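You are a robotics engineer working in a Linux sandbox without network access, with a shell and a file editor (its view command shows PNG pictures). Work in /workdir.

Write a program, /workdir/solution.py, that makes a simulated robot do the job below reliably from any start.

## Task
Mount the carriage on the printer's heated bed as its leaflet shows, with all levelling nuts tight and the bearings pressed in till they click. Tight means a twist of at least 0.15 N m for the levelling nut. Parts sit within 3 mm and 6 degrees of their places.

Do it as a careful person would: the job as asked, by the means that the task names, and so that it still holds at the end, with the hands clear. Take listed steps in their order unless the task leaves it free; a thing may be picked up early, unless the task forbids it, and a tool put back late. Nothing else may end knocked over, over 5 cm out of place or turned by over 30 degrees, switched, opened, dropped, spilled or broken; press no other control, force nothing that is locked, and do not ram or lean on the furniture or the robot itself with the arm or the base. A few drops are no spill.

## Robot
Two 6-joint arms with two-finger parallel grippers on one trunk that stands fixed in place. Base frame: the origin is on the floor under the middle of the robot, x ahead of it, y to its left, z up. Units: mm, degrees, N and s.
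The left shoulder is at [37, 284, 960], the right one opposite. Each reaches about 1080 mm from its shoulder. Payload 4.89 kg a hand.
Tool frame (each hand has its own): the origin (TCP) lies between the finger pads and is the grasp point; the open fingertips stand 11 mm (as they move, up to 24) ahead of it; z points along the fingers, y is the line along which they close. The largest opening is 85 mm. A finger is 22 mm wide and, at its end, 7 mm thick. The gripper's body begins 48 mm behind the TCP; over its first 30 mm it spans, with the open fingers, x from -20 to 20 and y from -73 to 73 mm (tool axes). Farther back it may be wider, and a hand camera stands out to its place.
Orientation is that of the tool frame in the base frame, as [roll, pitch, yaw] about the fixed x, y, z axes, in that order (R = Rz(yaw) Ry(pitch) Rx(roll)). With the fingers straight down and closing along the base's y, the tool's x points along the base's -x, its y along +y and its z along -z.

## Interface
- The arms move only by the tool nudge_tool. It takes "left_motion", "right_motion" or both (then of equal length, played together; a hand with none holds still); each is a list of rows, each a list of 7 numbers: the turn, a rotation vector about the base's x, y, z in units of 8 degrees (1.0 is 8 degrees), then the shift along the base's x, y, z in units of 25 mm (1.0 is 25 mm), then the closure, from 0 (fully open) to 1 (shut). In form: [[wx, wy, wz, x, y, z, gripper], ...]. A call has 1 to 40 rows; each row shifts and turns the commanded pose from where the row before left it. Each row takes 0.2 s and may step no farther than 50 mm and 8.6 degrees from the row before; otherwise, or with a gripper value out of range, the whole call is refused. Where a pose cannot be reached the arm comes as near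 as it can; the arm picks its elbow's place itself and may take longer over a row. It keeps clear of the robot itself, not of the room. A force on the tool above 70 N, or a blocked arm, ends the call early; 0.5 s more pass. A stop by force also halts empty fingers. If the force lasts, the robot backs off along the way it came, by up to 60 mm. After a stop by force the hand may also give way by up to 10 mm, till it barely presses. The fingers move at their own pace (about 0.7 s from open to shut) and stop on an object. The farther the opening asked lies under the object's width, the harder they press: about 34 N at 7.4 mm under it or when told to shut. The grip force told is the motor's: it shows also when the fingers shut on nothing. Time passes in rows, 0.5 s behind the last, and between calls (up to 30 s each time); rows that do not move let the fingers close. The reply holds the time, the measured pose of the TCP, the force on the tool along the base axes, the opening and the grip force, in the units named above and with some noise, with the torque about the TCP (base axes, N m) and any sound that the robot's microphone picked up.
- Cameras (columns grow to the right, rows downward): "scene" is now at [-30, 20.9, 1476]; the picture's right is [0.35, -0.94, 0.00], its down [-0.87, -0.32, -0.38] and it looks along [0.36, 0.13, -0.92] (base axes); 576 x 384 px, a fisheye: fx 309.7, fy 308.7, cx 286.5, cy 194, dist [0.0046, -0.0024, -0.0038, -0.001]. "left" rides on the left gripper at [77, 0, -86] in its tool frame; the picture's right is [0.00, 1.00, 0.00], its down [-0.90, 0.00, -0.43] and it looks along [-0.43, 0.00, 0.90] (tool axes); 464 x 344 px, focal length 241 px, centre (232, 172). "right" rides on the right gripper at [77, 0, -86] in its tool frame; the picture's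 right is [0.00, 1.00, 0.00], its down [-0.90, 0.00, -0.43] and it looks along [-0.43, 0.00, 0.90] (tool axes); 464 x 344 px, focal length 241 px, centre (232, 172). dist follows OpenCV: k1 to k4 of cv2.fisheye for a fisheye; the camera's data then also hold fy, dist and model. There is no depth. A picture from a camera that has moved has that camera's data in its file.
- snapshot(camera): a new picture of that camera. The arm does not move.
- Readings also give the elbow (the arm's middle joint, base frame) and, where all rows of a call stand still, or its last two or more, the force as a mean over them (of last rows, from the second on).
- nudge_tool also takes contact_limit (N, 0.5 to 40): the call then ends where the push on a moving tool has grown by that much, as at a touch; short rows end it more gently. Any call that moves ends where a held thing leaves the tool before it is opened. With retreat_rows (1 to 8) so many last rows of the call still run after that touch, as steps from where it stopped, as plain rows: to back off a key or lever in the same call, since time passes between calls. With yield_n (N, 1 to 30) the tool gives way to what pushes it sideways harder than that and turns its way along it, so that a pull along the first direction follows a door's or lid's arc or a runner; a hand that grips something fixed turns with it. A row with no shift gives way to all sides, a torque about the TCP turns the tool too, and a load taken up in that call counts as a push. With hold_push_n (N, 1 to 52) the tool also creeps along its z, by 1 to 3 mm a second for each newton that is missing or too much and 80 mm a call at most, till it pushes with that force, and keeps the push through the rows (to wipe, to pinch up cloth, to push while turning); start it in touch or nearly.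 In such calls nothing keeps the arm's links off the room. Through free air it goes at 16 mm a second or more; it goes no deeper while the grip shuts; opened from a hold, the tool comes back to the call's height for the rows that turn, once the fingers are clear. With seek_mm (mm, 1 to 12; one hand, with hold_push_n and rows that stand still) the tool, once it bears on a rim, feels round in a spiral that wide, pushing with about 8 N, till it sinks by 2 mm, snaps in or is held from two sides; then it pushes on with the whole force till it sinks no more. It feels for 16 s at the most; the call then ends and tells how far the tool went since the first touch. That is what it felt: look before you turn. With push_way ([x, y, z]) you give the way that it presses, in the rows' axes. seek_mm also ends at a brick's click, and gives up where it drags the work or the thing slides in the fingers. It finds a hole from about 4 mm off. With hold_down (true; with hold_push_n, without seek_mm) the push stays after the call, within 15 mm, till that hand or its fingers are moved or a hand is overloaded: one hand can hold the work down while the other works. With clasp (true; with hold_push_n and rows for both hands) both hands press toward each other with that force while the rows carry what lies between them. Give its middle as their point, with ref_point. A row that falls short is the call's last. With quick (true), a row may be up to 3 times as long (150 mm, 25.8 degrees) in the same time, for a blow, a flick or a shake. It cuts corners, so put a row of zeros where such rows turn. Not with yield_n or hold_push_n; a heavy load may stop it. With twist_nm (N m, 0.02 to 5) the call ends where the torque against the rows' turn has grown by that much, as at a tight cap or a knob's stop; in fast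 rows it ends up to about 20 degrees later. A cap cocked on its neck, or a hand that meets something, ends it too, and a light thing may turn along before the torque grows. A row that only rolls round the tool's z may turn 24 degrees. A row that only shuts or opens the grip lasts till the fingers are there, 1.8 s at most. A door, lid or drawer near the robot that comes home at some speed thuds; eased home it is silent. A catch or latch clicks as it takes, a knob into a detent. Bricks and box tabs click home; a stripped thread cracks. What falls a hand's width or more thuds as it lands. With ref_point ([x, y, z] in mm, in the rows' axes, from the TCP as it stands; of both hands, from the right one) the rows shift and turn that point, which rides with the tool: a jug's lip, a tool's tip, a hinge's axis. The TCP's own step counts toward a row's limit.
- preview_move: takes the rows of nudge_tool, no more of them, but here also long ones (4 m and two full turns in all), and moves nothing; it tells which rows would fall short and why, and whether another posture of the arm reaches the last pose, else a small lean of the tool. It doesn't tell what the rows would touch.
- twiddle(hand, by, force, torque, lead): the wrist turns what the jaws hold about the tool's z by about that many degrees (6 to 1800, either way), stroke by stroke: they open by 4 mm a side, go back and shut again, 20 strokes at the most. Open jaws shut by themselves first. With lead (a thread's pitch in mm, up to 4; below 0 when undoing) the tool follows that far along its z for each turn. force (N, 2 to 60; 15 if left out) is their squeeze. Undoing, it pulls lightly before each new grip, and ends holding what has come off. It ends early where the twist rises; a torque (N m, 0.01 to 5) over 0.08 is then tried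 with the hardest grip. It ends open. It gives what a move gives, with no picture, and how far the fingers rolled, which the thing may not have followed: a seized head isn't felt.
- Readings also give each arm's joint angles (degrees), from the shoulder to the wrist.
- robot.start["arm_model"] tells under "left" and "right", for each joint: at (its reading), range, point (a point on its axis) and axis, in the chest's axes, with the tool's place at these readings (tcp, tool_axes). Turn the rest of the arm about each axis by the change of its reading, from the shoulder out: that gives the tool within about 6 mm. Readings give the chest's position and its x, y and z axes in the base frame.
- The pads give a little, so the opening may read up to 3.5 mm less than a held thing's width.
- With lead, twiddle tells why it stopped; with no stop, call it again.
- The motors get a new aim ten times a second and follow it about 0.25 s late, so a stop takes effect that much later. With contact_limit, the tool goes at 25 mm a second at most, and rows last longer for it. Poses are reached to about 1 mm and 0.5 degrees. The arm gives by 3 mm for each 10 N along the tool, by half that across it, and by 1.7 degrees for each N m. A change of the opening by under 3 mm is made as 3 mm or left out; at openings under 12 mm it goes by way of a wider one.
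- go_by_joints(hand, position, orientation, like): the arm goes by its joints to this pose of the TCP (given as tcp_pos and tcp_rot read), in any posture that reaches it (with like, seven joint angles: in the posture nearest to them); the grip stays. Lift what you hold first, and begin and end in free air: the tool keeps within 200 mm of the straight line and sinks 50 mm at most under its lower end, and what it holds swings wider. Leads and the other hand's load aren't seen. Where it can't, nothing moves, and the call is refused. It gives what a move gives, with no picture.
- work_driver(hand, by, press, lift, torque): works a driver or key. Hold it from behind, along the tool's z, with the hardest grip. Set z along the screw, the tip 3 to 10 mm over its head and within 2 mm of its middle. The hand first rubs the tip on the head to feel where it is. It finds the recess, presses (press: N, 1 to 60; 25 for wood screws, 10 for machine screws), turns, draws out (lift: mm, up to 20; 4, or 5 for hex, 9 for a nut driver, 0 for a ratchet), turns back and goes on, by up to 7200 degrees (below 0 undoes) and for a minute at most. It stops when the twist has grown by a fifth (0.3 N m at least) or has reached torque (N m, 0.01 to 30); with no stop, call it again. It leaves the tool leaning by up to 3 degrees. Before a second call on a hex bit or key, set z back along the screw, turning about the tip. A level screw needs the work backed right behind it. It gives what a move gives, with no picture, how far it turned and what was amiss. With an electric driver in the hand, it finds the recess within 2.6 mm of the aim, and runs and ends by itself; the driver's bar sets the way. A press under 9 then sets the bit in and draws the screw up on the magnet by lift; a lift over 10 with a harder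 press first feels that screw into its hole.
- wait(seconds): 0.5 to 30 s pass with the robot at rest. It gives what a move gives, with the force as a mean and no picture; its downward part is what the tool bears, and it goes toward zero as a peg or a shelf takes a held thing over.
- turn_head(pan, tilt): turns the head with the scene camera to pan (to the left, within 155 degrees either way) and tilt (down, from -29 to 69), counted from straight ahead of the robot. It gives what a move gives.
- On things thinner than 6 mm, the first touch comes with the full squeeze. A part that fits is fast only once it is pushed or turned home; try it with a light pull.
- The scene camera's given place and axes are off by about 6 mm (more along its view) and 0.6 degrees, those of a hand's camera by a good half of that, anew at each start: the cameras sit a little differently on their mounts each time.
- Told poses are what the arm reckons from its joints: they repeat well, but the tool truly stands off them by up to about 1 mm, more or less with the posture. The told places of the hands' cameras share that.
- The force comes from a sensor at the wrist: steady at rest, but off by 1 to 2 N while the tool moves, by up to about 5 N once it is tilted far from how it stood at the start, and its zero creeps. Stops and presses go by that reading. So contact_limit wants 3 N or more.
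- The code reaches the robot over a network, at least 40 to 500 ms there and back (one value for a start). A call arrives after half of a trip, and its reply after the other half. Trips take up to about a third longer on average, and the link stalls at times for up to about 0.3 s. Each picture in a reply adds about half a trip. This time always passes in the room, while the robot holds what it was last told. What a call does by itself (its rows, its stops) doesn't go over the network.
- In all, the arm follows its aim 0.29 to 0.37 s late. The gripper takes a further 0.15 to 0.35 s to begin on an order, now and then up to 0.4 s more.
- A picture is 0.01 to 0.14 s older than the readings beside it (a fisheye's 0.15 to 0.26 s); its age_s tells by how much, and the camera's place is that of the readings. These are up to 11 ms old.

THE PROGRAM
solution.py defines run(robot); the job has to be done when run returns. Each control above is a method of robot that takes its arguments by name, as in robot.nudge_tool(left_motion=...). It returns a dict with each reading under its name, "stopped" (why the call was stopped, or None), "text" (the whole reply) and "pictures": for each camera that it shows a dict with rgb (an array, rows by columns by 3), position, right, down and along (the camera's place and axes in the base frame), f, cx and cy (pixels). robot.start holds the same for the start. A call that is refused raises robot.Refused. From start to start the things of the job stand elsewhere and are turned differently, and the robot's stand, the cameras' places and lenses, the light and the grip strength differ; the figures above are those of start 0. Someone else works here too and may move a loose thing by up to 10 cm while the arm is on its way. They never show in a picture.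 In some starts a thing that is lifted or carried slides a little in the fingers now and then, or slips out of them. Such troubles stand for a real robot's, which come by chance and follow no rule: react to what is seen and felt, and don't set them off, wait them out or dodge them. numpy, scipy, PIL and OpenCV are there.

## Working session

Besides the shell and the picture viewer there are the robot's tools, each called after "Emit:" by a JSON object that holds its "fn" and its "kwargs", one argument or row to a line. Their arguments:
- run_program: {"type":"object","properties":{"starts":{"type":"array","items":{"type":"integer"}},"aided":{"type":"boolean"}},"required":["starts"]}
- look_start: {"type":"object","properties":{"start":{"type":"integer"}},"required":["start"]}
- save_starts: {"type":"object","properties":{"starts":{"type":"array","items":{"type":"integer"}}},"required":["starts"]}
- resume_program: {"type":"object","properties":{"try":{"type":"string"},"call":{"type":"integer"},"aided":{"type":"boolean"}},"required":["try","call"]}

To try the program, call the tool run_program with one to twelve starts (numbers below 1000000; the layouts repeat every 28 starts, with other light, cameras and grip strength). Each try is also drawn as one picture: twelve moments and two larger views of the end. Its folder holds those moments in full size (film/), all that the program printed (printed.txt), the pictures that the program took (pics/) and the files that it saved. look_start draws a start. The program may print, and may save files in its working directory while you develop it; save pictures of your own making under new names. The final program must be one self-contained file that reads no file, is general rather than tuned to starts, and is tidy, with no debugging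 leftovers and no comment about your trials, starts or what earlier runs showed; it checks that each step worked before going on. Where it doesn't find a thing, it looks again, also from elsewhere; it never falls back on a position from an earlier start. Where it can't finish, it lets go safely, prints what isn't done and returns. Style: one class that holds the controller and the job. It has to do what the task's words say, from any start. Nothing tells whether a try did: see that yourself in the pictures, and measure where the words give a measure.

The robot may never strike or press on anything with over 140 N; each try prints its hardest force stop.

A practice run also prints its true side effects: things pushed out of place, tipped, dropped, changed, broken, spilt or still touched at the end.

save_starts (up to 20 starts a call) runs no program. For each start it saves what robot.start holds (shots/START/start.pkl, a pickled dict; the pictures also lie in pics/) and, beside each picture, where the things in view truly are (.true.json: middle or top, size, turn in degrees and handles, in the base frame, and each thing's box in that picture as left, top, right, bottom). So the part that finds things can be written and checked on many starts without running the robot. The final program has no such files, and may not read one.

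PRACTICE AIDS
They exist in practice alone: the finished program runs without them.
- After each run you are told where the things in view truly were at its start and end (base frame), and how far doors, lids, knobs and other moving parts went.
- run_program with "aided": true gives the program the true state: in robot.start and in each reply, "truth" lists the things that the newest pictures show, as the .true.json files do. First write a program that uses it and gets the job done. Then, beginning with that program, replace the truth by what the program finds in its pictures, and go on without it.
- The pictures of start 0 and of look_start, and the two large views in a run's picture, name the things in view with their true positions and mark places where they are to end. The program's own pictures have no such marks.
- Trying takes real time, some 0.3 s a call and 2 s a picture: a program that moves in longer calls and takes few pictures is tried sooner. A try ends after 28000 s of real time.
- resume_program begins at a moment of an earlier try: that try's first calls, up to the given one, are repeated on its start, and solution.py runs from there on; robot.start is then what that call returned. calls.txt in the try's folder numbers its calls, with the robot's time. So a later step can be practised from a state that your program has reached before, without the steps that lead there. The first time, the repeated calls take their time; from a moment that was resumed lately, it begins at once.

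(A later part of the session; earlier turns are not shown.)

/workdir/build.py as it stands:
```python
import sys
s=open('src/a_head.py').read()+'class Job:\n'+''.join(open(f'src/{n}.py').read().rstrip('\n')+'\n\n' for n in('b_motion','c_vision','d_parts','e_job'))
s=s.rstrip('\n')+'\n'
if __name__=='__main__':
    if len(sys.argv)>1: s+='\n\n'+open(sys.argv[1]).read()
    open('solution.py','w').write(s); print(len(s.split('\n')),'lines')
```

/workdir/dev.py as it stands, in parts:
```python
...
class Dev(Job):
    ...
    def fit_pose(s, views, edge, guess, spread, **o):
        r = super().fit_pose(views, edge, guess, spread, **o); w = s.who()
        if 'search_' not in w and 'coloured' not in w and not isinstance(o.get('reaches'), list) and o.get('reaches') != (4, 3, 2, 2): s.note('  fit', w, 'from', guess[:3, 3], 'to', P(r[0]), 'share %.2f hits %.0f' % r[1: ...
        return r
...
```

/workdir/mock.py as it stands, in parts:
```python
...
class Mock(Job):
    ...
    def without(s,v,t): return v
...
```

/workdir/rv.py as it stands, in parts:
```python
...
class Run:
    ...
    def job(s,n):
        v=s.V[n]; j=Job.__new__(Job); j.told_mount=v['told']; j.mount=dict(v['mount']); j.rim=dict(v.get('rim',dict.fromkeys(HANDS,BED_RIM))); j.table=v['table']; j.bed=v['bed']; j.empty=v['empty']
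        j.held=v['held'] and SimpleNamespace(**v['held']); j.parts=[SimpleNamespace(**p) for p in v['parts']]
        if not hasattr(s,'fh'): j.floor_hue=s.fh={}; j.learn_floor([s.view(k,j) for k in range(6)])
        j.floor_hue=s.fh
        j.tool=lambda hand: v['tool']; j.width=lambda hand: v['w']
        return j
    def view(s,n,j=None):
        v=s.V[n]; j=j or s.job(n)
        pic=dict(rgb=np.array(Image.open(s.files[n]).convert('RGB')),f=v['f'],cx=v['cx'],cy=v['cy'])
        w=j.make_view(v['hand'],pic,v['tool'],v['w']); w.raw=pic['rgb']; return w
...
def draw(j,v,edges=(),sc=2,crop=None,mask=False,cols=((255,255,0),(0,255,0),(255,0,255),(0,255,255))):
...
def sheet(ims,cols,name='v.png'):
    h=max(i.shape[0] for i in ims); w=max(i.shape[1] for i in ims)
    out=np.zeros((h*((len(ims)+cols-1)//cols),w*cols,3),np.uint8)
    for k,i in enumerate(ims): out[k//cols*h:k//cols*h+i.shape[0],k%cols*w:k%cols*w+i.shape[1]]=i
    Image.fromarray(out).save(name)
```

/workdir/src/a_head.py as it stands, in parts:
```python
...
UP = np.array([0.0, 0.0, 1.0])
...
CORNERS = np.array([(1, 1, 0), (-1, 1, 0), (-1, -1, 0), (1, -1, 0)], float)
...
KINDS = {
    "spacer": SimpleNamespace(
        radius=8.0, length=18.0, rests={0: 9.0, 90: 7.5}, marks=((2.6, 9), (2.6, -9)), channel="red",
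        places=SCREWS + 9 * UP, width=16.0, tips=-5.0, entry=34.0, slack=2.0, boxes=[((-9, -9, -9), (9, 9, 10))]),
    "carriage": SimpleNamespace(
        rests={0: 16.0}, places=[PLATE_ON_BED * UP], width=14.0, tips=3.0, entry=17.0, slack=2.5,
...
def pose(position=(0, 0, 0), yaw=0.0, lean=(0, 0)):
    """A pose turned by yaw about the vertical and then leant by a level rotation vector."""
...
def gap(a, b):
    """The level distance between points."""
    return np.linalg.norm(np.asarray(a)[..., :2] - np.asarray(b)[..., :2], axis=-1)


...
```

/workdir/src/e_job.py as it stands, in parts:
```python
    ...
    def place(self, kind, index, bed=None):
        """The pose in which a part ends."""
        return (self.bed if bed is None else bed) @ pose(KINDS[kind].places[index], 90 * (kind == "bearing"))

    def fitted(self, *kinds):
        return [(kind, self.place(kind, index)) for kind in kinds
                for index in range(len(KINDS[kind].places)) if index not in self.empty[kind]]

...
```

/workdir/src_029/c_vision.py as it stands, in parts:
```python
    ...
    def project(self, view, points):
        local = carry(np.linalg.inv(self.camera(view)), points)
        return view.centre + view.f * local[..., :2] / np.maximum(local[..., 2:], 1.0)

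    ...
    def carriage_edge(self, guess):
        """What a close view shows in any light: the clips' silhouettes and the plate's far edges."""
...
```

Emit:
{"fn": "run_program", "kwargs": {
  "starts": [141,142,143,144,145,146,147,148,149,150,151,152]
}}

```text
start 141: the program ran to its end; ended at 1202 s after 615 calls; force stops 0; side effects: none; picture: runs/030_start141/film.png
truly, at the start (base frame, mm): heated bed middle [742.0, -27.0, 759.0], turned -90.0 degrees; bed carriage middle [851.0, 265.0, 763.0], turned -65.0 degrees; silicone spacer middle [939.0, -22.0, 749.0], turned -166.0 degrees; silicone spacer middle [674.0, 227.0, 749.0], turned -54.0 degrees; silicone spacer middle [624.0, -85.0, 749.0], turned 23.0 degrees; silicone spacer middle [676.0, 129.0, 749.0], turned -35.0 degrees; levelling nut middle [647.0, -185.0, 747.0], turned -168.0 degrees; linear bearing middle [788.0, -210.0, 747.0], turned 40.0 degrees; levelling nut middle [714.0, -298.0, 747.0], turned 107.0 degrees; linear bearing middle [632.0, -268.0, 747.0], turned 25.0 degrees; levelling nut middle [727.0, -234.0, 747.0], turned 38.0 degrees; linear bearing middle [942.0, -89.0, 747.0], turned -111.0 degrees; levelling nut middle [962.0, -279.0, 747.0], turned 108.0 degrees; linear bearing middle [929.0, 45.0, 747.0], turned 136.0 degrees; carriage rest middle [802.0, 229.0, 746.0], turned 35.0 degrees; red lead middle [680.0, -417.0, 742.0]
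truly, at the end (base frame, mm): heated bed middle [743.0, -26.0, 759.0], turned -90.0 degrees; bed carriage middle [743.0, -26.0, 774.0], turned -91.0 degrees; silicone spacer middle [678.0, 54.0, 754.0], turned -43.0 degrees; silicone spacer middle [677.0, -106.0, 754.0], turned -62.0 degrees; levelling nut middle [809.0, -106.0, 774.0], turned -133.0 degrees; linear bearing middle [711.0, 1.0, 775.0], turned 90.0 degrees; levelling nut middle [677.0, -106.0, 774.0], turned -171.0 degrees; levelling nut middle [677.0, 54.0, 774.0], turned 13.0 degrees; levelling nut middle [809.0, 54.0, 774.0], turned -56.0 degrees; red lead middle [680.0, -417.0, 742.0]; red plug middle [657.0, -532.0, 746.0], turned -180.0 degrees
t1166 Looking again: the carriage is not where it was
The carriage is mounted.
Rs Ls Rs Rs~15 Rs Lc Rn 0.25 Rn 0.24 Rn 0.25 Rn 0.22 0.30 0.24 0.25 0.25 Rb p136 Lb p143 Rb~10 Rb p125 Rb~20 Rb ! p116 sim 1202 real 1860

start 142: the program ran to its end; ended at 1254 s after 630 calls; force stops 0; side effects: none; picture: runs/030_start142/film.png
truly, at the start (base frame, mm): heated bed middle [832.0, -26.0, 759.0], turned 91.0 degrees; bed carriage middle [815.0, 216.0, 763.0], turned -6.0 degrees; silicone spacer middle [713.0, 14.0, 749.0], turned 91.0 degrees; silicone spacer middle [639.0, 60.0, 749.0], turned -17.0 degrees; silicone spacer middle [710.0, -111.0, 749.0], turned 34.0 degrees; silicone spacer middle [657.0, 200.0, 749.0], turned -94.0 degrees; levelling nut middle [720.0, -207.0, 747.0], turned 116.0 degrees; linear bearing middle [736.0, -329.0, 747.0], turned 32.0 degrees; levelling nut middle [653.0, -216.0, 747.0], turned 43.0 degrees; linear bearing middle [720.0, -288.0, 747.0], turned -91.0 degrees; levelling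 nut middle [965.0, -336.0, 747.0], turned 36.0 degrees; linear bearing middle [641.0, -11.0, 747.0], turned -134.0 degrees; levelling nut middle [662.0, -156.0, 747.0], turned -87.0 degrees; linear bearing middle [788.0, -226.0, 747.0], turned -12.0 degrees; red lead middle [680.0, -467.0, 742.0]; blue lead middle [770.0, -467.0, 742.0]
truly, at the end (base frame, mm): heated bed middle [822.0, -14.0, 759.0], turned 90.0 degrees; bed carriage middle [822.0, -14.0, 774.0], turned -90.0 degrees; silicone spacer middle [756.0, 66.0, 754.0], turned -14.0 degrees; levelling nut middle [889.0, -93.0, 774.0], turned -139.0 degrees; levelling nut middle [755.0, 66.0, 774.0], turned 18.0 degrees; levelling nut middle [757.0, -94.0, 774.0], turned 51.0 degrees; linear bearing middle [790.0, 13.0, 775.0], turned -89.0 degrees; levelling nut middle [887.0, 67.0, 774.0], turned 163.0 degrees; linear bearing middle [854.0, 13.0, 775.0], turned -89.0 degrees; red lead middle [680.0, -467.0, 742.0]; red plug middle [657.0, -582.0, 746.0], turned -180.0 degrees
t219 Looking again: the fingers did not close on the spacer
t1176 Looking again: the carriage is not where it was
The carriage is mounted.
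Ls~0 PULL-12,12 Rs Ls ! Ls Rs Ls Lc Rn 0.23 Ln 0.26 Ln 0.22 Rn 0.24 0.26 0.29 0.29 0.24 Rb p165 Lb p164 Rb ! p128 Rb p141 sim 1254 real 1859

start 143: the program ran to its end; ended at 1235 s after 625 calls; force stops 0; side effects: none; picture: runs/030_start143/film.png
truly, at the start (base frame, mm): heated bed middle [825.0, -23.0, 759.0], turned -90.0 degrees; bed carriage middle [756.0, 254.0, 763.0], turned 12.0 degrees; silicone spacer middle [737.0, 117.0, 749.0], turned -146.0 degrees; silicone spacer middle [690.0, 68.0, 749.0], turned -93.0 degrees; silicone spacer middle [637.0, 44.0, 749.0], turned 56.0 degrees; silicone spacer middle [676.0, -178.0, 749.0], turned -17.0 degrees; levelling nut middle [765.0, -269.0, 747.0], turned -111.0 degrees; linear bearing middle [974.0, -220.0, 747.0], turned 142.0 degrees; levelling nut middle [645.0, -303.0, 747.0], turned -93.0 degrees; linear bearing middle [804.0, -321.0, 747.0], turned 49.0 degrees; levelling nut middle [669.0, -93.0, 747.0], turned -32.0 degrees; linear bearing middle [778.0, -190.0, 747.0], turned 31.0 degrees; levelling nut middle [722.0, -192.0, 747.0], turned -9.0 degrees; linear bearing middle [695.0, -260.0, 747.0], turned -87.0 degrees; red lead middle [680.0, -417.0, 742.0]; blue lead middle [770.0, -417.0, 742.0]
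truly, at the end (base frame, mm): heated bed middle [817.0, -15.0, 759.0], turned -89.0 degrees; bed carriage middle [818.0, -15.0, 774.0], turned -90.0 degrees; silicone spacer middle [751.0, 64.0, 754.0], turned -9.0 degrees; silicone spacer middle [884.0, -95.0, 754.0], turned 63.0 degrees; levelling nut middle [884.0, -95.0, 774.0], turned -15.0 degrees; levelling nut middle [752.0, -96.0, 774.0], turned -18.0 degrees; levelling nut middle [883.0, 65.0, 774.0], turned -167.0 degrees; levelling nut middle [751.0, 64.0, 774.0], turned -64.0 degrees; linear bearing middle [786.0, 12.0, 775.0], turned -89.0 degrees; red lead middle [680.0, -417.0, 742.0]; red plug middle [657.0, -532.0, 746.0], turned -180.0 degrees
t229 Looking again: the spacer slid in the fingers
The carriage is mounted.
PULL-8,8 Rs Ls Rs ! Rs Ls Lc Rn 0.24 Ln 0.26 Ln 0.22 Rn 0.23 0.25 0.26 0.25 0.15 0.30 Rb p128 Rb p133 Rb p124 Rb~10 Rb p93 sim 1235 real 1961

start 144: the program ran to its end; ended at 1387 s after 739 calls; force stops 0; side effects: none; picture: runs/030_start144/film.png
truly, at the start (base frame, mm): heated bed middle [864.0, 65.0, 759.0], turned -87.0 degrees; bed carriage middle [822.0, 314.0, 763.0], turned 3.0 degrees; silicone spacer middle [738.0, 78.0, 749.0], turned 78.0 degrees; silicone spacer middle [615.0, 294.0, 749.0], turned 129.0 degrees; silicone spacer middle [700.0, 292.0, 749.0], turned -108.0 degrees; silicone spacer middle [664.0, 365.0, 749.0], turned -29.0 degrees; levelling nut middle [755.0, -102.0, 747.0], turned 119.0 degrees; linear bearing middle [760.0, -217.0, 747.0], turned 27.0 degrees; levelling nut middle [970.0, -135.0, 747.0], turned 13.0 degrees; linear bearing middle [726.0, -16.0, 747.0], turned -179.0 degrees; levelling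 nut middle [662.0, -249.0, 747.0], turned -77.0 degrees; linear bearing middle [956.0, -76.0, 747.0], turned -113.0 degrees; levelling nut middle [682.0, 46.0, 747.0], turned 12.0 degrees; linear bearing middle [702.0, -156.0, 747.0], turned -133.0 degrees; red lead middle [680.0, -367.0, 742.0]; carriage rest middle [822.0, 314.0, 746.0], turned 3.0 degrees
truly, at the end (base frame, mm): heated bed middle [804.0, 33.0, 759.0], turned -88.0 degrees; bed carriage middle [804.0, 33.0, 774.0], turned -88.0 degrees; silicone spacer middle [873.0, -44.0, 754.0], turned -179.0 degrees; silicone spacer middle [741.0, -49.0, 754.0], turned -61.0 degrees; levelling nut middle [735.0, 111.0, 774.0], turned 89.0 degrees; linear bearing middle [771.0, 59.0, 775.0], turned 91.0 degrees; levelling nut middle [741.0, -49.0, 774.0], turned 62.0 degrees; levelling nut middle [867.0, 116.0, 774.0], turned 171.0 degrees; linear bearing middle [837.0, 7.0, 775.0], turned -88.0 degrees; levelling nut middle [873.0, -44.0, 774.0], turned -141.0 degrees; linear bearing middle [835.0, 61.0, 775.0], turned -88.0 degrees; red plug middle [657.0, -482.0, 746.0], turned -180.0 degrees; red lead middle [680.0, -367.0, 742.0]; yellow plug middle [657.0, -577.0, 746.0], turned 0.0 degrees; red plug middle [703.0, -482.0, 746.0], turned 180.0 degrees
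t291 Looking again: the spacer slid in the fingers
t472 Looking again: the nut slid in the fingers
t528 Looking again: stopped in row 3 (right hand): the held thing left the tool; the commanded pose is now the measured one
The carriage is mounted.
Ls~0 Rb~0 PULL-60,-32 Rs Ls Ls ! Ls Ls Lc Rn ! Rn ! Rn 0.25 Ln 0.23 Ln 0.28 Rn~10 Ln 0.30 0.26 0.25 0.33 0.34 Lb p156 Rb p139 Rb p136 Rb~15 Rb p149 sim 1387 real 1990

start 145: the program ran to its end; ended at 1142 s after 588 calls; force stops 0; side effects: none; picture: runs/030_start145/film.png
truly, at the start (base frame, mm): heated bed middle [711.0, 16.0, 759.0], turned -54.0 degrees; bed carriage middle [521.0, 183.0, 763.0], turned 47.0 degrees; silicone spacer middle [660.0, -153.0, 749.0], turned -172.0 degrees; silicone spacer middle [557.0, -33.0, 749.0], turned 152.0 degrees; silicone spacer middle [459.0, 45.0, 749.0], turned 47.0 degrees; silicone spacer middle [500.0, -12.0, 749.0], turned -30.0 degrees; levelling nut middle [747.0, -192.0, 747.0], turned -128.0 degrees; linear bearing middle [811.0, -168.0, 747.0], turned -171.0 degrees; levelling nut middle [823.0, -289.0, 747.0], turned 165.0 degrees; linear bearing middle [919.0, -4.0, 747.0], turned 16.0 degrees; levelling nut middle [708.0, -247.0, 747.0], turned 131.0 degrees; linear bearing middle [994.0, -18.0, 747.0], turned 24.0 degrees; levelling nut middle [594.0, -119.0, 747.0], turned -110.0 degrees; linear bearing middle [1023.0, -118.0, 747.0], turned -41.0 degrees; printer bed leaflet middle [882.0, 246.0, 873.0], turned -51.0 degrees
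truly, at the end (base frame, mm): heated bed middle [714.0, 16.0, 759.0], turned -55.0 degrees; bed carriage middle [714.0, 16.0, 774.0], turned -55.0 degrees; silicone spacer middle [614.0, 44.0, 754.0], turned 87.0 degrees; levelling nut middle [722.0, 120.0, 774.0], turned 16.0 degrees; linear bearing middle [672.0, 20.0, 775.0], turned 125.0 degrees; levelling nut middle [814.0, -11.0, 774.0], turned -81.0 degrees; linear bearing middle [755.0, 13.0, 775.0], turned -56.0 degrees; levelling nut middle [706.0, -87.0, 774.0], turned 149.0 degrees; linear bearing middle [703.0, -24.0, 775.0], turned 124.0 degrees; levelling nut middle [614.0, 44.0, 774.0], turned -172.0 degrees; linear bearing middle [724.0, 57.0, 775.0], turned -56.0 degrees; carriage rest middle [521.0, 183.0, 746.0], turned 47.0 degrees
The carriage is mounted.
Rs Rs Ls Rs Rc Rn 0.23 Rn 0.24 Rn 0.24 Rn 0.23 0.32 0.27 0.24 0.29 Rb p143 Rb~30 Lb p121 Rb~15 Rb p156 Rb~25 Rb p159 sim 1142 real 1814

start 146: the program ran to its end; ended at 1491 s after 687 calls; force stops 0; side effects: none; picture: runs/030_start146/film.png
truly, at the start (base frame, mm): heated bed middle [805.0, -44.0, 759.0], turned -89.0 degrees; bed carriage middle [926.0, 169.0, 763.0], turned -12.0 degrees; silicone spacer middle [682.0, 71.0, 749.0], turned 103.0 degrees; silicone spacer middle [759.0, 144.0, 749.0], turned 142.0 degrees; silicone spacer middle [762.0, 88.0, 749.0], turned 107.0 degrees; silicone spacer middle [638.0, -29.0, 749.0], turned 171.0 degrees; levelling nut middle [934.0, -182.0, 747.0], turned -20.0 degrees; linear bearing middle [959.0, 37.0, 747.0], turned -166.0 degrees; levelling nut middle [964.0, -354.0, 747.0], turned 28.0 degrees; linear bearing middle [694.0, -222.0, 747.0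], turned 136.0 degrees; levelling nut middle [728.0, -309.0, 747.0], turned 112.0 degrees; linear bearing middle [940.0, -284.0, 747.0], turned -127.0 degrees; levelling nut middle [623.0, -116.0, 747.0], turned 157.0 degrees; linear bearing middle [638.0, -347.0, 747.0], turned -93.0 degrees; red lead middle [680.0, -467.0, 742.0]; blue lead middle [770.0, -467.0, 742.0]
truly, at the end (base frame, mm): heated bed middle [805.0, -43.0, 759.0], turned -90.0 degrees; bed carriage middle [805.0, -43.0, 774.0], turned -90.0 degrees; silicone spacer middle [738.0, -123.0, 754.0], turned -158.0 degrees; silicone spacer middle [739.0, 37.0, 754.0], turned -21.0 degrees; silicone spacer middle [870.0, -124.0, 754.0], turned -87.0 degrees; levelling nut middle [738.0, -122.0, 774.0], turned -11.0 degrees; linear bearing middle [837.0, -16.0, 775.0], turned -90.0 degrees; levelling nut middle [739.0, 38.0, 774.0], turned -38.0 degrees; linear bearing middle [837.0, -70.0, 775.0], turned 90.0 degrees; levelling nut middle [871.0, 37.0, 774.0], turned -4.0 degrees; linear bearing middle [773.0, -15.0, 775.0], turned -90.0 degrees; levelling nut middle [870.0, -123.0, 774.0], turned -132.0 degrees; linear bearing middle [773.0, -69.0, 775.0], turned -90.0 degrees; red lead middle [680.0, -467.0, 742.0]
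t301 Looking again: stopped in row 4 (right hand): the held thing left the tool; the commanded pose is now the measured one
t1171 Looking again: stopped in row 4 (right hand): the held thing left the tool; the commanded pose is now the measured one
t1356 Looking again: the carriage is not where it was
The carriage is mounted.
Rs Ls Rs Rs ! Ls Lc Rn 0.23 Rn~0 Ln 0.27 Rn 0.19 Rn 0.24 0.26 0.30 0.28 0.28 Rb ! Rb p137 Rb p124 Rb ! p123 Lb~25 Lb p149 sim 1491 real 2138

start 147: the program ran to its end; ended at 1188 s after 583 calls; force stops 0; side effects: none; picture: runs/030_start147/film.png
truly, at the start (base frame, mm): heated bed middle [796.0, -1.0, 759.0], turned -91.0 degrees; bed carriage middle [865.0, 259.0, 763.0], turned 16.0 degrees; silicone spacer middle [656.0, 71.0, 749.0], turned -57.0 degrees; silicone spacer middle [945.0, 122.0, 749.0], turned 173.0 degrees; silicone spacer middle [670.0, -77.0, 749.0], turned 15.0 degrees; silicone spacer middle [638.0, -175.0, 749.0], turned 78.0 degrees; levelling nut middle [778.0, -203.0, 747.0], turned 94.0 degrees; linear bearing middle [930.0, -202.0, 747.0], turned -159.0 degrees; levelling nut middle [708.0, -162.0, 747.0], turned -122.0 degrees; linear bearing middle [785.0, -150.0, 747.0], turned -148.0 degrees; levelling nut middle [762.0, -272.0, 747.0], turned 148.0 degrees; linear bearing middle [640.0, -16.0, 747.0], turned 158.0 degrees; levelling nut middle [660.0, -267.0, 747.0], turned 68.0 degrees; linear bearing middle [955.0, 18.0, 747.0], turned -27.0 degrees; red lead middle [680.0, -417.0, 742.0]; red plug middle [657.0, -532.0, 746.0], turned -180.0 degrees
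truly, at the end (base frame, mm): heated bed middle [799.0, 0.0, 759.0], turned -91.0 degrees; bed carriage middle [800.0, -1.0, 774.0], turned -92.0 degrees; silicone spacer middle [731.0, -79.0, 754.0], turned -128.0 degrees; silicone spacer middle [863.0, -82.0, 754.0], turned 124.0 degrees; silicone spacer middle [735.0, 82.0, 754.0], turned -30.0 degrees; levelling nut middle [731.0, -79.0, 774.0], turned 175.0 degrees; linear bearing middle [767.0, -27.0, 775.0], turned -92.0 degrees; levelling nut middle [867.0, 78.0, 774.0], turned 162.0 degrees; linear bearing middle [769.0, 27.0, 775.0], turned -91.0 degrees; levelling nut middle [735.0, 81.0, 774.0], turned 52.0 degrees; linear bearing middle [831.0, -28.0, 775.0], turned -92.0 degrees; levelling nut middle [863.0, -82.0, 774.0], turned 164.0 degrees; linear bearing middle [832.0, 25.0, 775.0], turned -92.0 degrees; red lead middle [680.0, -417.0, 742.0]; red plug middle [657.0, -532.0, 746.0], turned -180.0 degrees
The carriage is mounted.
Rs Ls Rs Ls~10 Ls Lc Rn 0.26 Ln 0.26 Rn 0.25 Rn 0.25 0.23 0.26 0.29 0.30 Rb p146 Rb p133 Rb p107 Lb~20 Lb p130 sim 1188 real 1800

start 148: the program ran to its end; ended at 1222 s after 563 calls; force stops 0; side effects: none; picture: runs/030_start148/film.png
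truly, at the start (base frame, mm): heated bed middle [640.0, -67.0, 759.0], turned -45.0 degrees; bed carriage middle [493.0, 83.0, 763.0], turned 40.0 degrees; levelling nut middle [550.0, -194.0, 747.0], turned 61.0 degrees; linear bearing middle [767.0, -1.0, 747.0], turned -85.0 degrees; levelling nut middle [712.0, -271.0, 747.0], turned 164.0 degrees; linear bearing middle [623.0, -235.0, 747.0], turned -125.0 degrees; levelling nut middle [727.0, -352.0, 747.0], turned 73.0 degrees; linear bearing middle [649.0, -290.0, 747.0], turned -72.0 degrees; levelling nut middle [940.0, -129.0, 747.0], turned 116.0 degrees; linear bearing middle [494.0, -116.0, 747.0], turned -27.0 degrees; printer bed leaflet middle [793.0, 183.0, 873.0], turned -52.0 degrees; red lead middle [846.0, -450.0, 742.0]; bearing rack middle [824.0, -173.0, 743.0], turned -45.0 degrees
truly, at the end (base frame, mm): heated bed middle [641.0, -70.0, 759.0], turned -45.0 degrees; bed carriage middle [641.0, -69.0, 774.0], turned -46.0 degrees; silicone spacer middle [650.0, -173.0, 754.0], turned -36.0 degrees; silicone spacer middle [538.0, -59.0, 754.0], turned -118.0 degrees; levelling nut middle [538.0, -59.0, 774.0], turned -20.0 degrees; linear bearing middle [637.0, -111.0, 775.0], turned -45.0 degrees; levelling nut middle [744.0, -80.0, 774.0], turned -2.0 degrees; linear bearing middle [599.0, -72.0, 775.0], turned -47.0 degrees; levelling nut middle [650.0, -173.0, 774.0], turned 103.0 degrees; linear bearing middle [645.0, -27.0, 775.0], turned 134.0 degrees; levelling nut middle [632.0, 34.0, 774.0], turned -14.0 degrees; linear bearing middle [683.0, -66.0, 775.0], turned 135.0 degrees; carriage rest middle [493.0, 83.0, 746.0], turned 41.0 degrees
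The carriage is mounted.
Ls Rs Ls Ls Rc Rn 0.27 Rn 0.02 0.21 Rn 0.25 Rn~5 Rn 0.25 0.33 0.25 0.29 0.24 Lb p118 Rb p143 Rb p72 Rb p97 sim 1222 real 1928

start 149: the program ran to its end; ended at 1234 s after 632 calls; force stops 0; side effects: none; picture: runs/030_start149/film.png
truly, at the start (base frame, mm): heated bed middle [812.0, -46.0, 759.0], turned -90.0 degrees; bed carriage middle [786.0, 166.0, 763.0], turned -90.0 degrees; silicone spacer middle [665.0, 80.0, 749.0], turned -74.0 degrees; silicone spacer middle [941.0, -23.0, 749.0], turned -122.0 degrees; silicone spacer middle [642.0, -194.0, 749.0], turned -166.0 degrees; silicone spacer middle [676.0, 186.0, 749.0], turned -7.0 degrees; levelling nut middle [649.0, -92.0, 747.0], turned -50.0 degrees; linear bearing middle [931.0, -344.0, 747.0], turned 55.0 degrees; levelling nut middle [758.0, -271.0, 747.0], turned -104.0 degrees; linear bearing middle [736.0, -186.0, 747.0], turned -160.0 degrees; levelling nut middle [665.0, -268.0, 747.0], turned -165.0 degrees; linear bearing middle [953.0, -94.0, 747.0], turned 110.0 degrees; levelling nut middle [969.0, -249.0, 747.0], turned -30.0 degrees; linear bearing middle [735.0, -333.0, 747.0], turned 30.0 degrees; red lead middle [680.0, -467.0, 742.0]; red plug middle [657.0, -582.0, 746.0], turned -180.0 degrees
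truly, at the end (base frame, mm): heated bed middle [798.0, -45.0, 759.0], turned -93.0 degrees; bed carriage middle [798.0, -46.0, 774.0], turned -93.0 degrees; silicone spacer middle [729.0, -122.0, 754.0], turned -95.0 degrees; silicone spacer middle [735.0, 37.0, 754.0], turned -21.0 degrees; levelling nut middle [860.0, -128.0, 774.0], turned 20.0 degrees; levelling nut middle [736.0, 38.0, 774.0], turned -130.0 degrees; levelling nut middle [729.0, -122.0, 774.0], turned 147.0 degrees; levelling nut middle [868.0, 31.0, 774.0], turned -148.0 degrees; red lead middle [680.0, -467.0, 742.0]; red plug middle [657.0, -582.0, 746.0], turned -180.0 degrees
t1124 Looking again: the carriage is not where it was
The carriage is mounted.
Rs Ls Ls Rs~15 Rs Lc Rn 0.21 Rn~5 Ln 0.25 Rn 0.23 PULL-12,0 Rn 0.24 0.32 0.27 0.24 0.23 Rb p150 Rb p137 Rb ! p105 Rb~10 Rb p100 sim 1234 real 1955

start 150: the program ran to its end; ended at 1349 s after 628 calls; force stops 0; side effects: none; picture: runs/030_start150/film.png
truly, at the start (base frame, mm): heated bed middle [804.0, 45.0, 759.0], turned -93.0 degrees; bed carriage middle [801.0, 282.0, 763.0], turned -9.0 degrees; silicone spacer middle [628.0, 268.0, 749.0], turned -92.0 degrees; silicone spacer middle [644.0, 25.0, 749.0], turned -54.0 degrees; silicone spacer middle [670.0, 194.0, 749.0], turned -70.0 degrees; silicone spacer middle [932.0, 38.0, 749.0], turned -13.0 degrees; levelling nut middle [719.0, -222.0, 747.0], turned 48.0 degrees; linear bearing middle [943.0, 147.0, 747.0], turned -144.0 degrees; levelling nut middle [656.0, -90.0, 747.0], turned -170.0 degrees; linear bearing middle [770.0, -168.0, 747.0], turned -53.0 degrees; levelling nut middle [1003.0, -130.0, 747.0], turned -44.0 degrees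; linear bearing middle [958.0, -48.0, 747.0], turned 82.0 degrees; levelling nut middle [943.0, -266.0, 747.0], turned -123.0 degrees; linear bearing middle [764.0, -119.0, 747.0], turned 50.0 degrees; red lead middle [680.0, -367.0, 742.0]; red plug middle [657.0, -482.0, 746.0], turned -180.0 degrees
truly, at the end (base frame, mm): heated bed middle [805.0, 44.0, 759.0], turned -93.0 degrees; bed carriage middle [806.0, 44.0, 774.0], turned -93.0 degrees; silicone spacer middle [875.0, 121.0, 754.0], turned 164.0 degrees; silicone spacer middle [743.0, 127.0, 754.0], turned -66.0 degrees; silicone spacer middle [735.0, -32.0, 754.0], turned 43.0 degrees; levelling nut middle [867.0, -39.0, 774.0], turned 120.0 degrees; linear bearing middle [772.0, 19.0, 775.0], turned -93.0 degrees; levelling nut middle [875.0, 120.0, 774.0], turned -2.0 degrees; linear bearing middle [775.0, 73.0, 775.0], turned -94.0 degrees; levelling nut middle [735.0, -33.0, 774.0], turned -53.0 degrees; linear bearing middle [836.0, 15.0, 775.0], turned 87.0 degrees; levelling nut middle [743.0, 127.0, 774.0], turned -130.0 degrees; linear bearing middle [839.0, 69.0, 775.0], turned 87.0 degrees; red plug middle [657.0, -482.0, 746.0], turned -180.0 degrees; red lead middle [680.0, -367.0, 742.0]; yellow plug middle [657.0, -577.0, 746.0], turned 0.0 degrees
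t640 Looking again: the nut slid in the fingers
The carriage is mounted.
Rs Ls Ls Ls~10 Ls Lc Rn 0.25 Ln 0.25 Rn ! Ln 0.22 Rn~20 Rn 0.25 0.25 0.23 0.24 0.24 Lb p151 Rb p125 Lb~5 Lb p147 Lb~25 Lb p155 sim 1348 real 1954

start 151: the program ran to its end; ended at 1588 s after 768 calls; force stops 0; side effects: none; picture: runs/030_start151/film.png
truly, at the start (base frame, mm): heated bed middle [804.0, 99.0, 759.0], turned -88.0 degrees; bed carriage middle [875.0, 323.0, 763.0], turned -23.0 degrees; silicone spacer middle [627.0, 253.0, 749.0], turned 115.0 degrees; silicone spacer middle [684.0, 285.0, 749.0], turned -31.0 degrees; silicone spacer middle [667.0, 140.0, 749.0], turned -132.0 degrees; silicone spacer middle [631.0, 92.0, 749.0], turned 135.0 degrees; linear bearing middle [656.0, -65.0, 747.0], turned -44.0 degrees; levelling nut middle [968.0, -106.0, 747.0], turned -41.0 degrees; linear bearing middle [713.0, -111.0, 747.0], turned 163.0 degrees; levelling nut middle [656.0, 38.0, 747.0], turned 13.0 degrees; linear bearing middle [801.0, -220.0, 747.0], turned -27.0 degrees; levelling nut middle [714.0, -174.0, 747.0], turned 27.0 degrees; linear bearing middle [861.0, -192.0, 747.0], turned -3.0 degrees; red lead middle [680.0, -317.0, 742.0]; red plug middle [657.0, -432.0, 746.0], turned -180.0 degrees; blue lead middle [770.0, -317.0, 742.0]
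truly, at the end (base frame, mm): heated bed middle [798.0, 106.0, 759.0], turned -89.0 degrees; bed carriage middle [799.0, 105.0, 774.0], turned -89.0 degrees; silicone spacer middle [731.0, 185.0, 754.0], turned 99.0 degrees; silicone spacer middle [734.0, 25.0, 754.0], turned 60.0 degrees; levelling nut middle [734.0, 25.0, 774.0], turned -109.0 degrees; linear bearing middle [831.0, 79.0, 775.0], turned -89.0 degrees; levelling nut middle [731.0, 185.0, 774.0], turned -126.0 degrees; linear bearing middle [831.0, 133.0, 775.0], turned -89.0 degrees; levelling nut middle [866.0, 27.0, 774.0], turned 110.0 degrees; linear bearing middle [767.0, 78.0, 775.0], turned -91.0 degrees; levelling nut middle [863.0, 187.0, 774.0], turned -89.0 degrees; linear bearing middle [767.0, 132.0, 775.0], turned 90.0 degrees; red plug middle [657.0, -432.0, 746.0], turned -180.0 degrees; yellow plug middle [657.0, -527.0, 746.0], turned 0.0 degrees; red lead middle [680.0, -317.0, 742.0]; red plug middle [703.0, -432.0, 746.0], turned 180.0 degrees
t269 Looking again: stopped in row 5 (left hand): the held thing left the tool; the commanded pose is now the measured one
t411 Looking again: stopped in row 4 (left hand): the held thing left the tool; the commanded pose is now the measured one
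t1350 Looking again: the bearing does not go onto its place
t1468 Looking again: the hand met something beside the part
The carriage is mounted.
PULL-8,8 Ls Ls Ls Ls ! Ls Lc Ln ! Ln 0.24 Ln 0.24 Rn~15 Rn 0.24 Ln~15 Ln 0.27 0.23 0.26 0.27 0.28 Lb p149 Lb p154 Rb ! Lb p134 Rb ! Rb~10 Rb p126 sim 1588 real 2251

start 152: the program ran to its end; ended at 1262 s after 679 calls; force stops 0; side effects: none; picture: runs/030_start152/film.png
truly, at the start (base frame, mm): heated bed middle [798.0, 15.0, 759.0], turned -83.0 degrees; bed carriage middle [873.0, 236.0, 763.0], turned -4.0 degrees; silicone spacer middle [731.0, 220.0, 749.0], turned 52.0 degrees; silicone spacer middle [686.0, 299.0, 749.0], turned -77.0 degrees; silicone spacer middle [659.0, 190.0, 749.0], turned 115.0 degrees; silicone spacer middle [652.0, 43.0, 749.0], turned -111.0 degrees; levelling nut middle [958.0, 46.0, 747.0], turned -125.0 degrees; linear bearing middle [709.0, 176.0, 747.0], turned -70.0 degrees; levelling nut middle [645.0, -80.0, 747.0], turned 148.0 degrees; linear bearing middle [917.0, -122.0, 747.0], turned -17.0 degrees; levelling nut middle [763.0, -240.0, 747.0], turned -120.0 degrees; linear bearing middle [693.0, -177.0, 747.0], turned -56.0 degrees; levelling nut middle [701.0, -236.0, 747.0], turned 1.0 degrees; linear bearing middle [934.0, -65.0, 747.0], turned 38.0 degrees; red lead middle [680.0, -417.0, 742.0]; carriage rest middle [873.0, 236.0, 746.0], turned -4.0 degrees
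truly, at the end (base frame, mm): heated bed middle [800.0, 15.0, 759.0], turned -84.0 degrees; bed carriage middle [801.0, 15.0, 774.0], turned -84.0 degrees; silicone spacer middle [725.0, 87.0, 754.0], turned 131.0 degrees; silicone spacer middle [875.0, -57.0, 754.0], turned 59.0 degrees; levelling nut middle [743.0, -72.0, 774.0], turned -94.0 degrees; linear bearing middle [766.0, 38.0, 775.0], turned -83.0 degrees; levelling nut middle [875.0, -57.0, 774.0], turned -131.0 degrees; linear bearing middle [836.0, -8.0, 775.0], turned -83.0 degrees; levelling nut middle [857.0, 102.0, 774.0], turned 132.0 degrees; linear bearing middle [772.0, -15.0, 775.0], turned -83.0 degrees; levelling nut middle [726.0, 87.0, 774.0], turned -32.0 degrees; linear bearing middle [830.0, 45.0, 775.0], turned -84.0 degrees; red lead middle [680.0, -417.0, 742.0]; red plug middle [657.0, -532.0, 746.0], turned -180.0 degrees
t1100 Looking again: the bearing does not go onto its place
The carriage is mounted.
Rs Ls Ls Ls Lc Rn 0.29 Rn~0 Ln 0.23 Rn 0.23 Ln~15 Ln 0.27 0.28 0.25 0.33 0.29 Rb p138 Rb p145 Rb ! Rb p150 Rb~10 Lb p125 sim 1262 real 1964
```

```bash
cd /workdir; python3 - <<'E'
from rv import *
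ims=[]
for s in range(141,153):
    R=Run('030_start%d'%s); n=len(R.V)-1; j=R.job(n); v=R.view(n,j)
    u=j.project(v,j.bed[:3,3]+22*UP).astype(int); u=np.clip(u,(160,130),(304,214))
    im=draw(j,v,sc=1,crop=(u[0]-160,u[1]-130,u[0]+160,u[1]+130)); cv2.putText(im,str(s),(3,14),0,.5,(255,255,0)); ims.append(im)
sheet(ims,4)
E
```

```text
(no output)
```

View /workdir/v.png

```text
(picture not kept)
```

```bash
cd /workdir && cat > t46.py <<'E'
from rv import *
rows=[]
for d in sorted(glob.glob('runs/030_*')):
    R=Run(d)
    for n,V in enumerate(R.V):
        if not (V['tag'].startswith('confirm') and not V['empty']['nut']): continue
        j=R.job(n); v=R.view(n,j); w=j.without(v,j.fitted('nut','bearing')); g=j.place('carriage',0); sp=(20,20,0,5,0,0)
        rough,s0,h0=j.fit_pose([w],j.plate_edge,g,sp,reaches=(14,8,4,2))
        fits=[j.fit_pose([w],j.carriage_edge(rough),rough@pose(sh),sp,channel='steel',reaches=(4,3,2,2)) for sh in (0*UP,*2*CORNERS)]
        c,s1,h1=max(fits,key=lambda f:f[2])
        b,s2,h2=j.fit_pose([j.without(v,j.fitted(*KINDS))],j.bed_edge,j.bed,(20,20,0,5,0,0),reaches=(14,8,4,2,2))
        rows.append([int(d[-3:]),n,len(j.empty['bearing']),s0,h0,s1,h1,s2,h2,gap(rough[:3,3],c[:3,3]),gap(g[:3,3],c[:3,3])])
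r=np.array(rows); print('start n empty | plate share hits | clips share hits | bed share hits | d(rough) d(guess)')
print(r[(r[:,5]<.47)|(r[:,6]<40)]); print(np.percentile(r[:,3:],[0,10,50,100],axis=0))
E
timeout 500 python3 t46.py
```

```text
start n empty | plate share hits | clips share hits | bed share hits | d(rough) d(guess)
[[141.    71.     0.     0.57  46.     0.94  33.     1.    43.     0.7    0.58]
 [142.    71.     1.     0.68  54.74   1.    33.     1.    43.     1.03   0.69]
 [143.    70.     1.     0.8   65.     0.97  35.     1.    45.     0.32   0.51]
 [143.    78.     0.     0.53  43.86   1.    35.     1.    45.     1.     0.25]
 [146.    81.     1.     0.73  57.     0.72  21.     1.    42.     0.17   0.59]
 [148.    65.     0.     0.53  41.     0.89  39.     1.    44.     1.64   0.55]
 [149.    65.     1.     0.85  66.39   1.    33.     1.    42.     0.81   0.97]
 [149.    78.     0.     0.59  46.96   0.84  38.8    1.    44.     0.79   0.09]
 [151.   108.     0.     0.55  44.     0.87  39.     1.    43.     1.46   0.51]]
[[  0.48  41.     0.57  21.     0.98  11.     0.03   0.09]
 [  0.56  47.06   0.67  35.38   1.    12.     0.13   0.26]
 [  0.68  64.35   0.76  72.78   1.    43.     0.56   0.51]
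 [  0.91 128.     1.   185.54   1.    82.     2.53   3.4 ]]
```

```bash
cd /workdir && ls && wc -l src/*.py && cat build.py
```

```text
att.py
build.py
cal.pkl
crop.py
data.py
dev.py
dev2.py
e1.py
e2.py
e3.py
e4.py
ed.py
geo.py
lg.py
lib.py
m1.txt
m2.txt
m3.txt
mkexp.py
mock.py
pics
prog.py
reach.py
res.pkl
runs
rv.py
sh.py
sheet.py
shots
solution.py
spoil.py
src
src_026
src_028
src_029
st.py
start0
summ.py
t1.py
t10.py
t11.py
t12.py
t13.py
t14.py
t15.py
t16.py
t17.py
t18.py
t19.py
t2.py
t20.py
t21.py
t22.py
t23.py
t24.py
t25.py
t26.py
t27.py
t28.py
t29.py
t3.py
t30.py
t31.py
t32.py
t33.py
t34.py
t35.py
t36.py
t37.py
t38.py
t39.py
t4.py
t40.py
t41.py
t42.py
t43.py
t44.py
t45.py
t46.py
t5.py
t6.py
t7.py
t8.py
t9.py
tr.py
v.png
v1.png
v2.png
v3.png
vt.py
x1.py
x2.py
x3.py
  230 src/a_head.py
  174 src/b_motion.py
  277 src/c_vision.py
  211 src/d_parts.py
  560 src/e_job.py
 1452 total
import sys
s=open('src/a_head.py').read()+'class Job:\n'+''.join(open(f'src/{n}.py').read().rstrip('\n')+'\n\n' for n in('b_motion','c_vision','d_parts','e_job'))
s=s.rstrip('\n')+'\n'
if __name__=='__main__':
    if len(sys.argv)>1: s+='\n\n'+open(sys.argv[1]).read()
    open('solution.py','w').write(s); print(len(s.split('\n')),'lines')
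```

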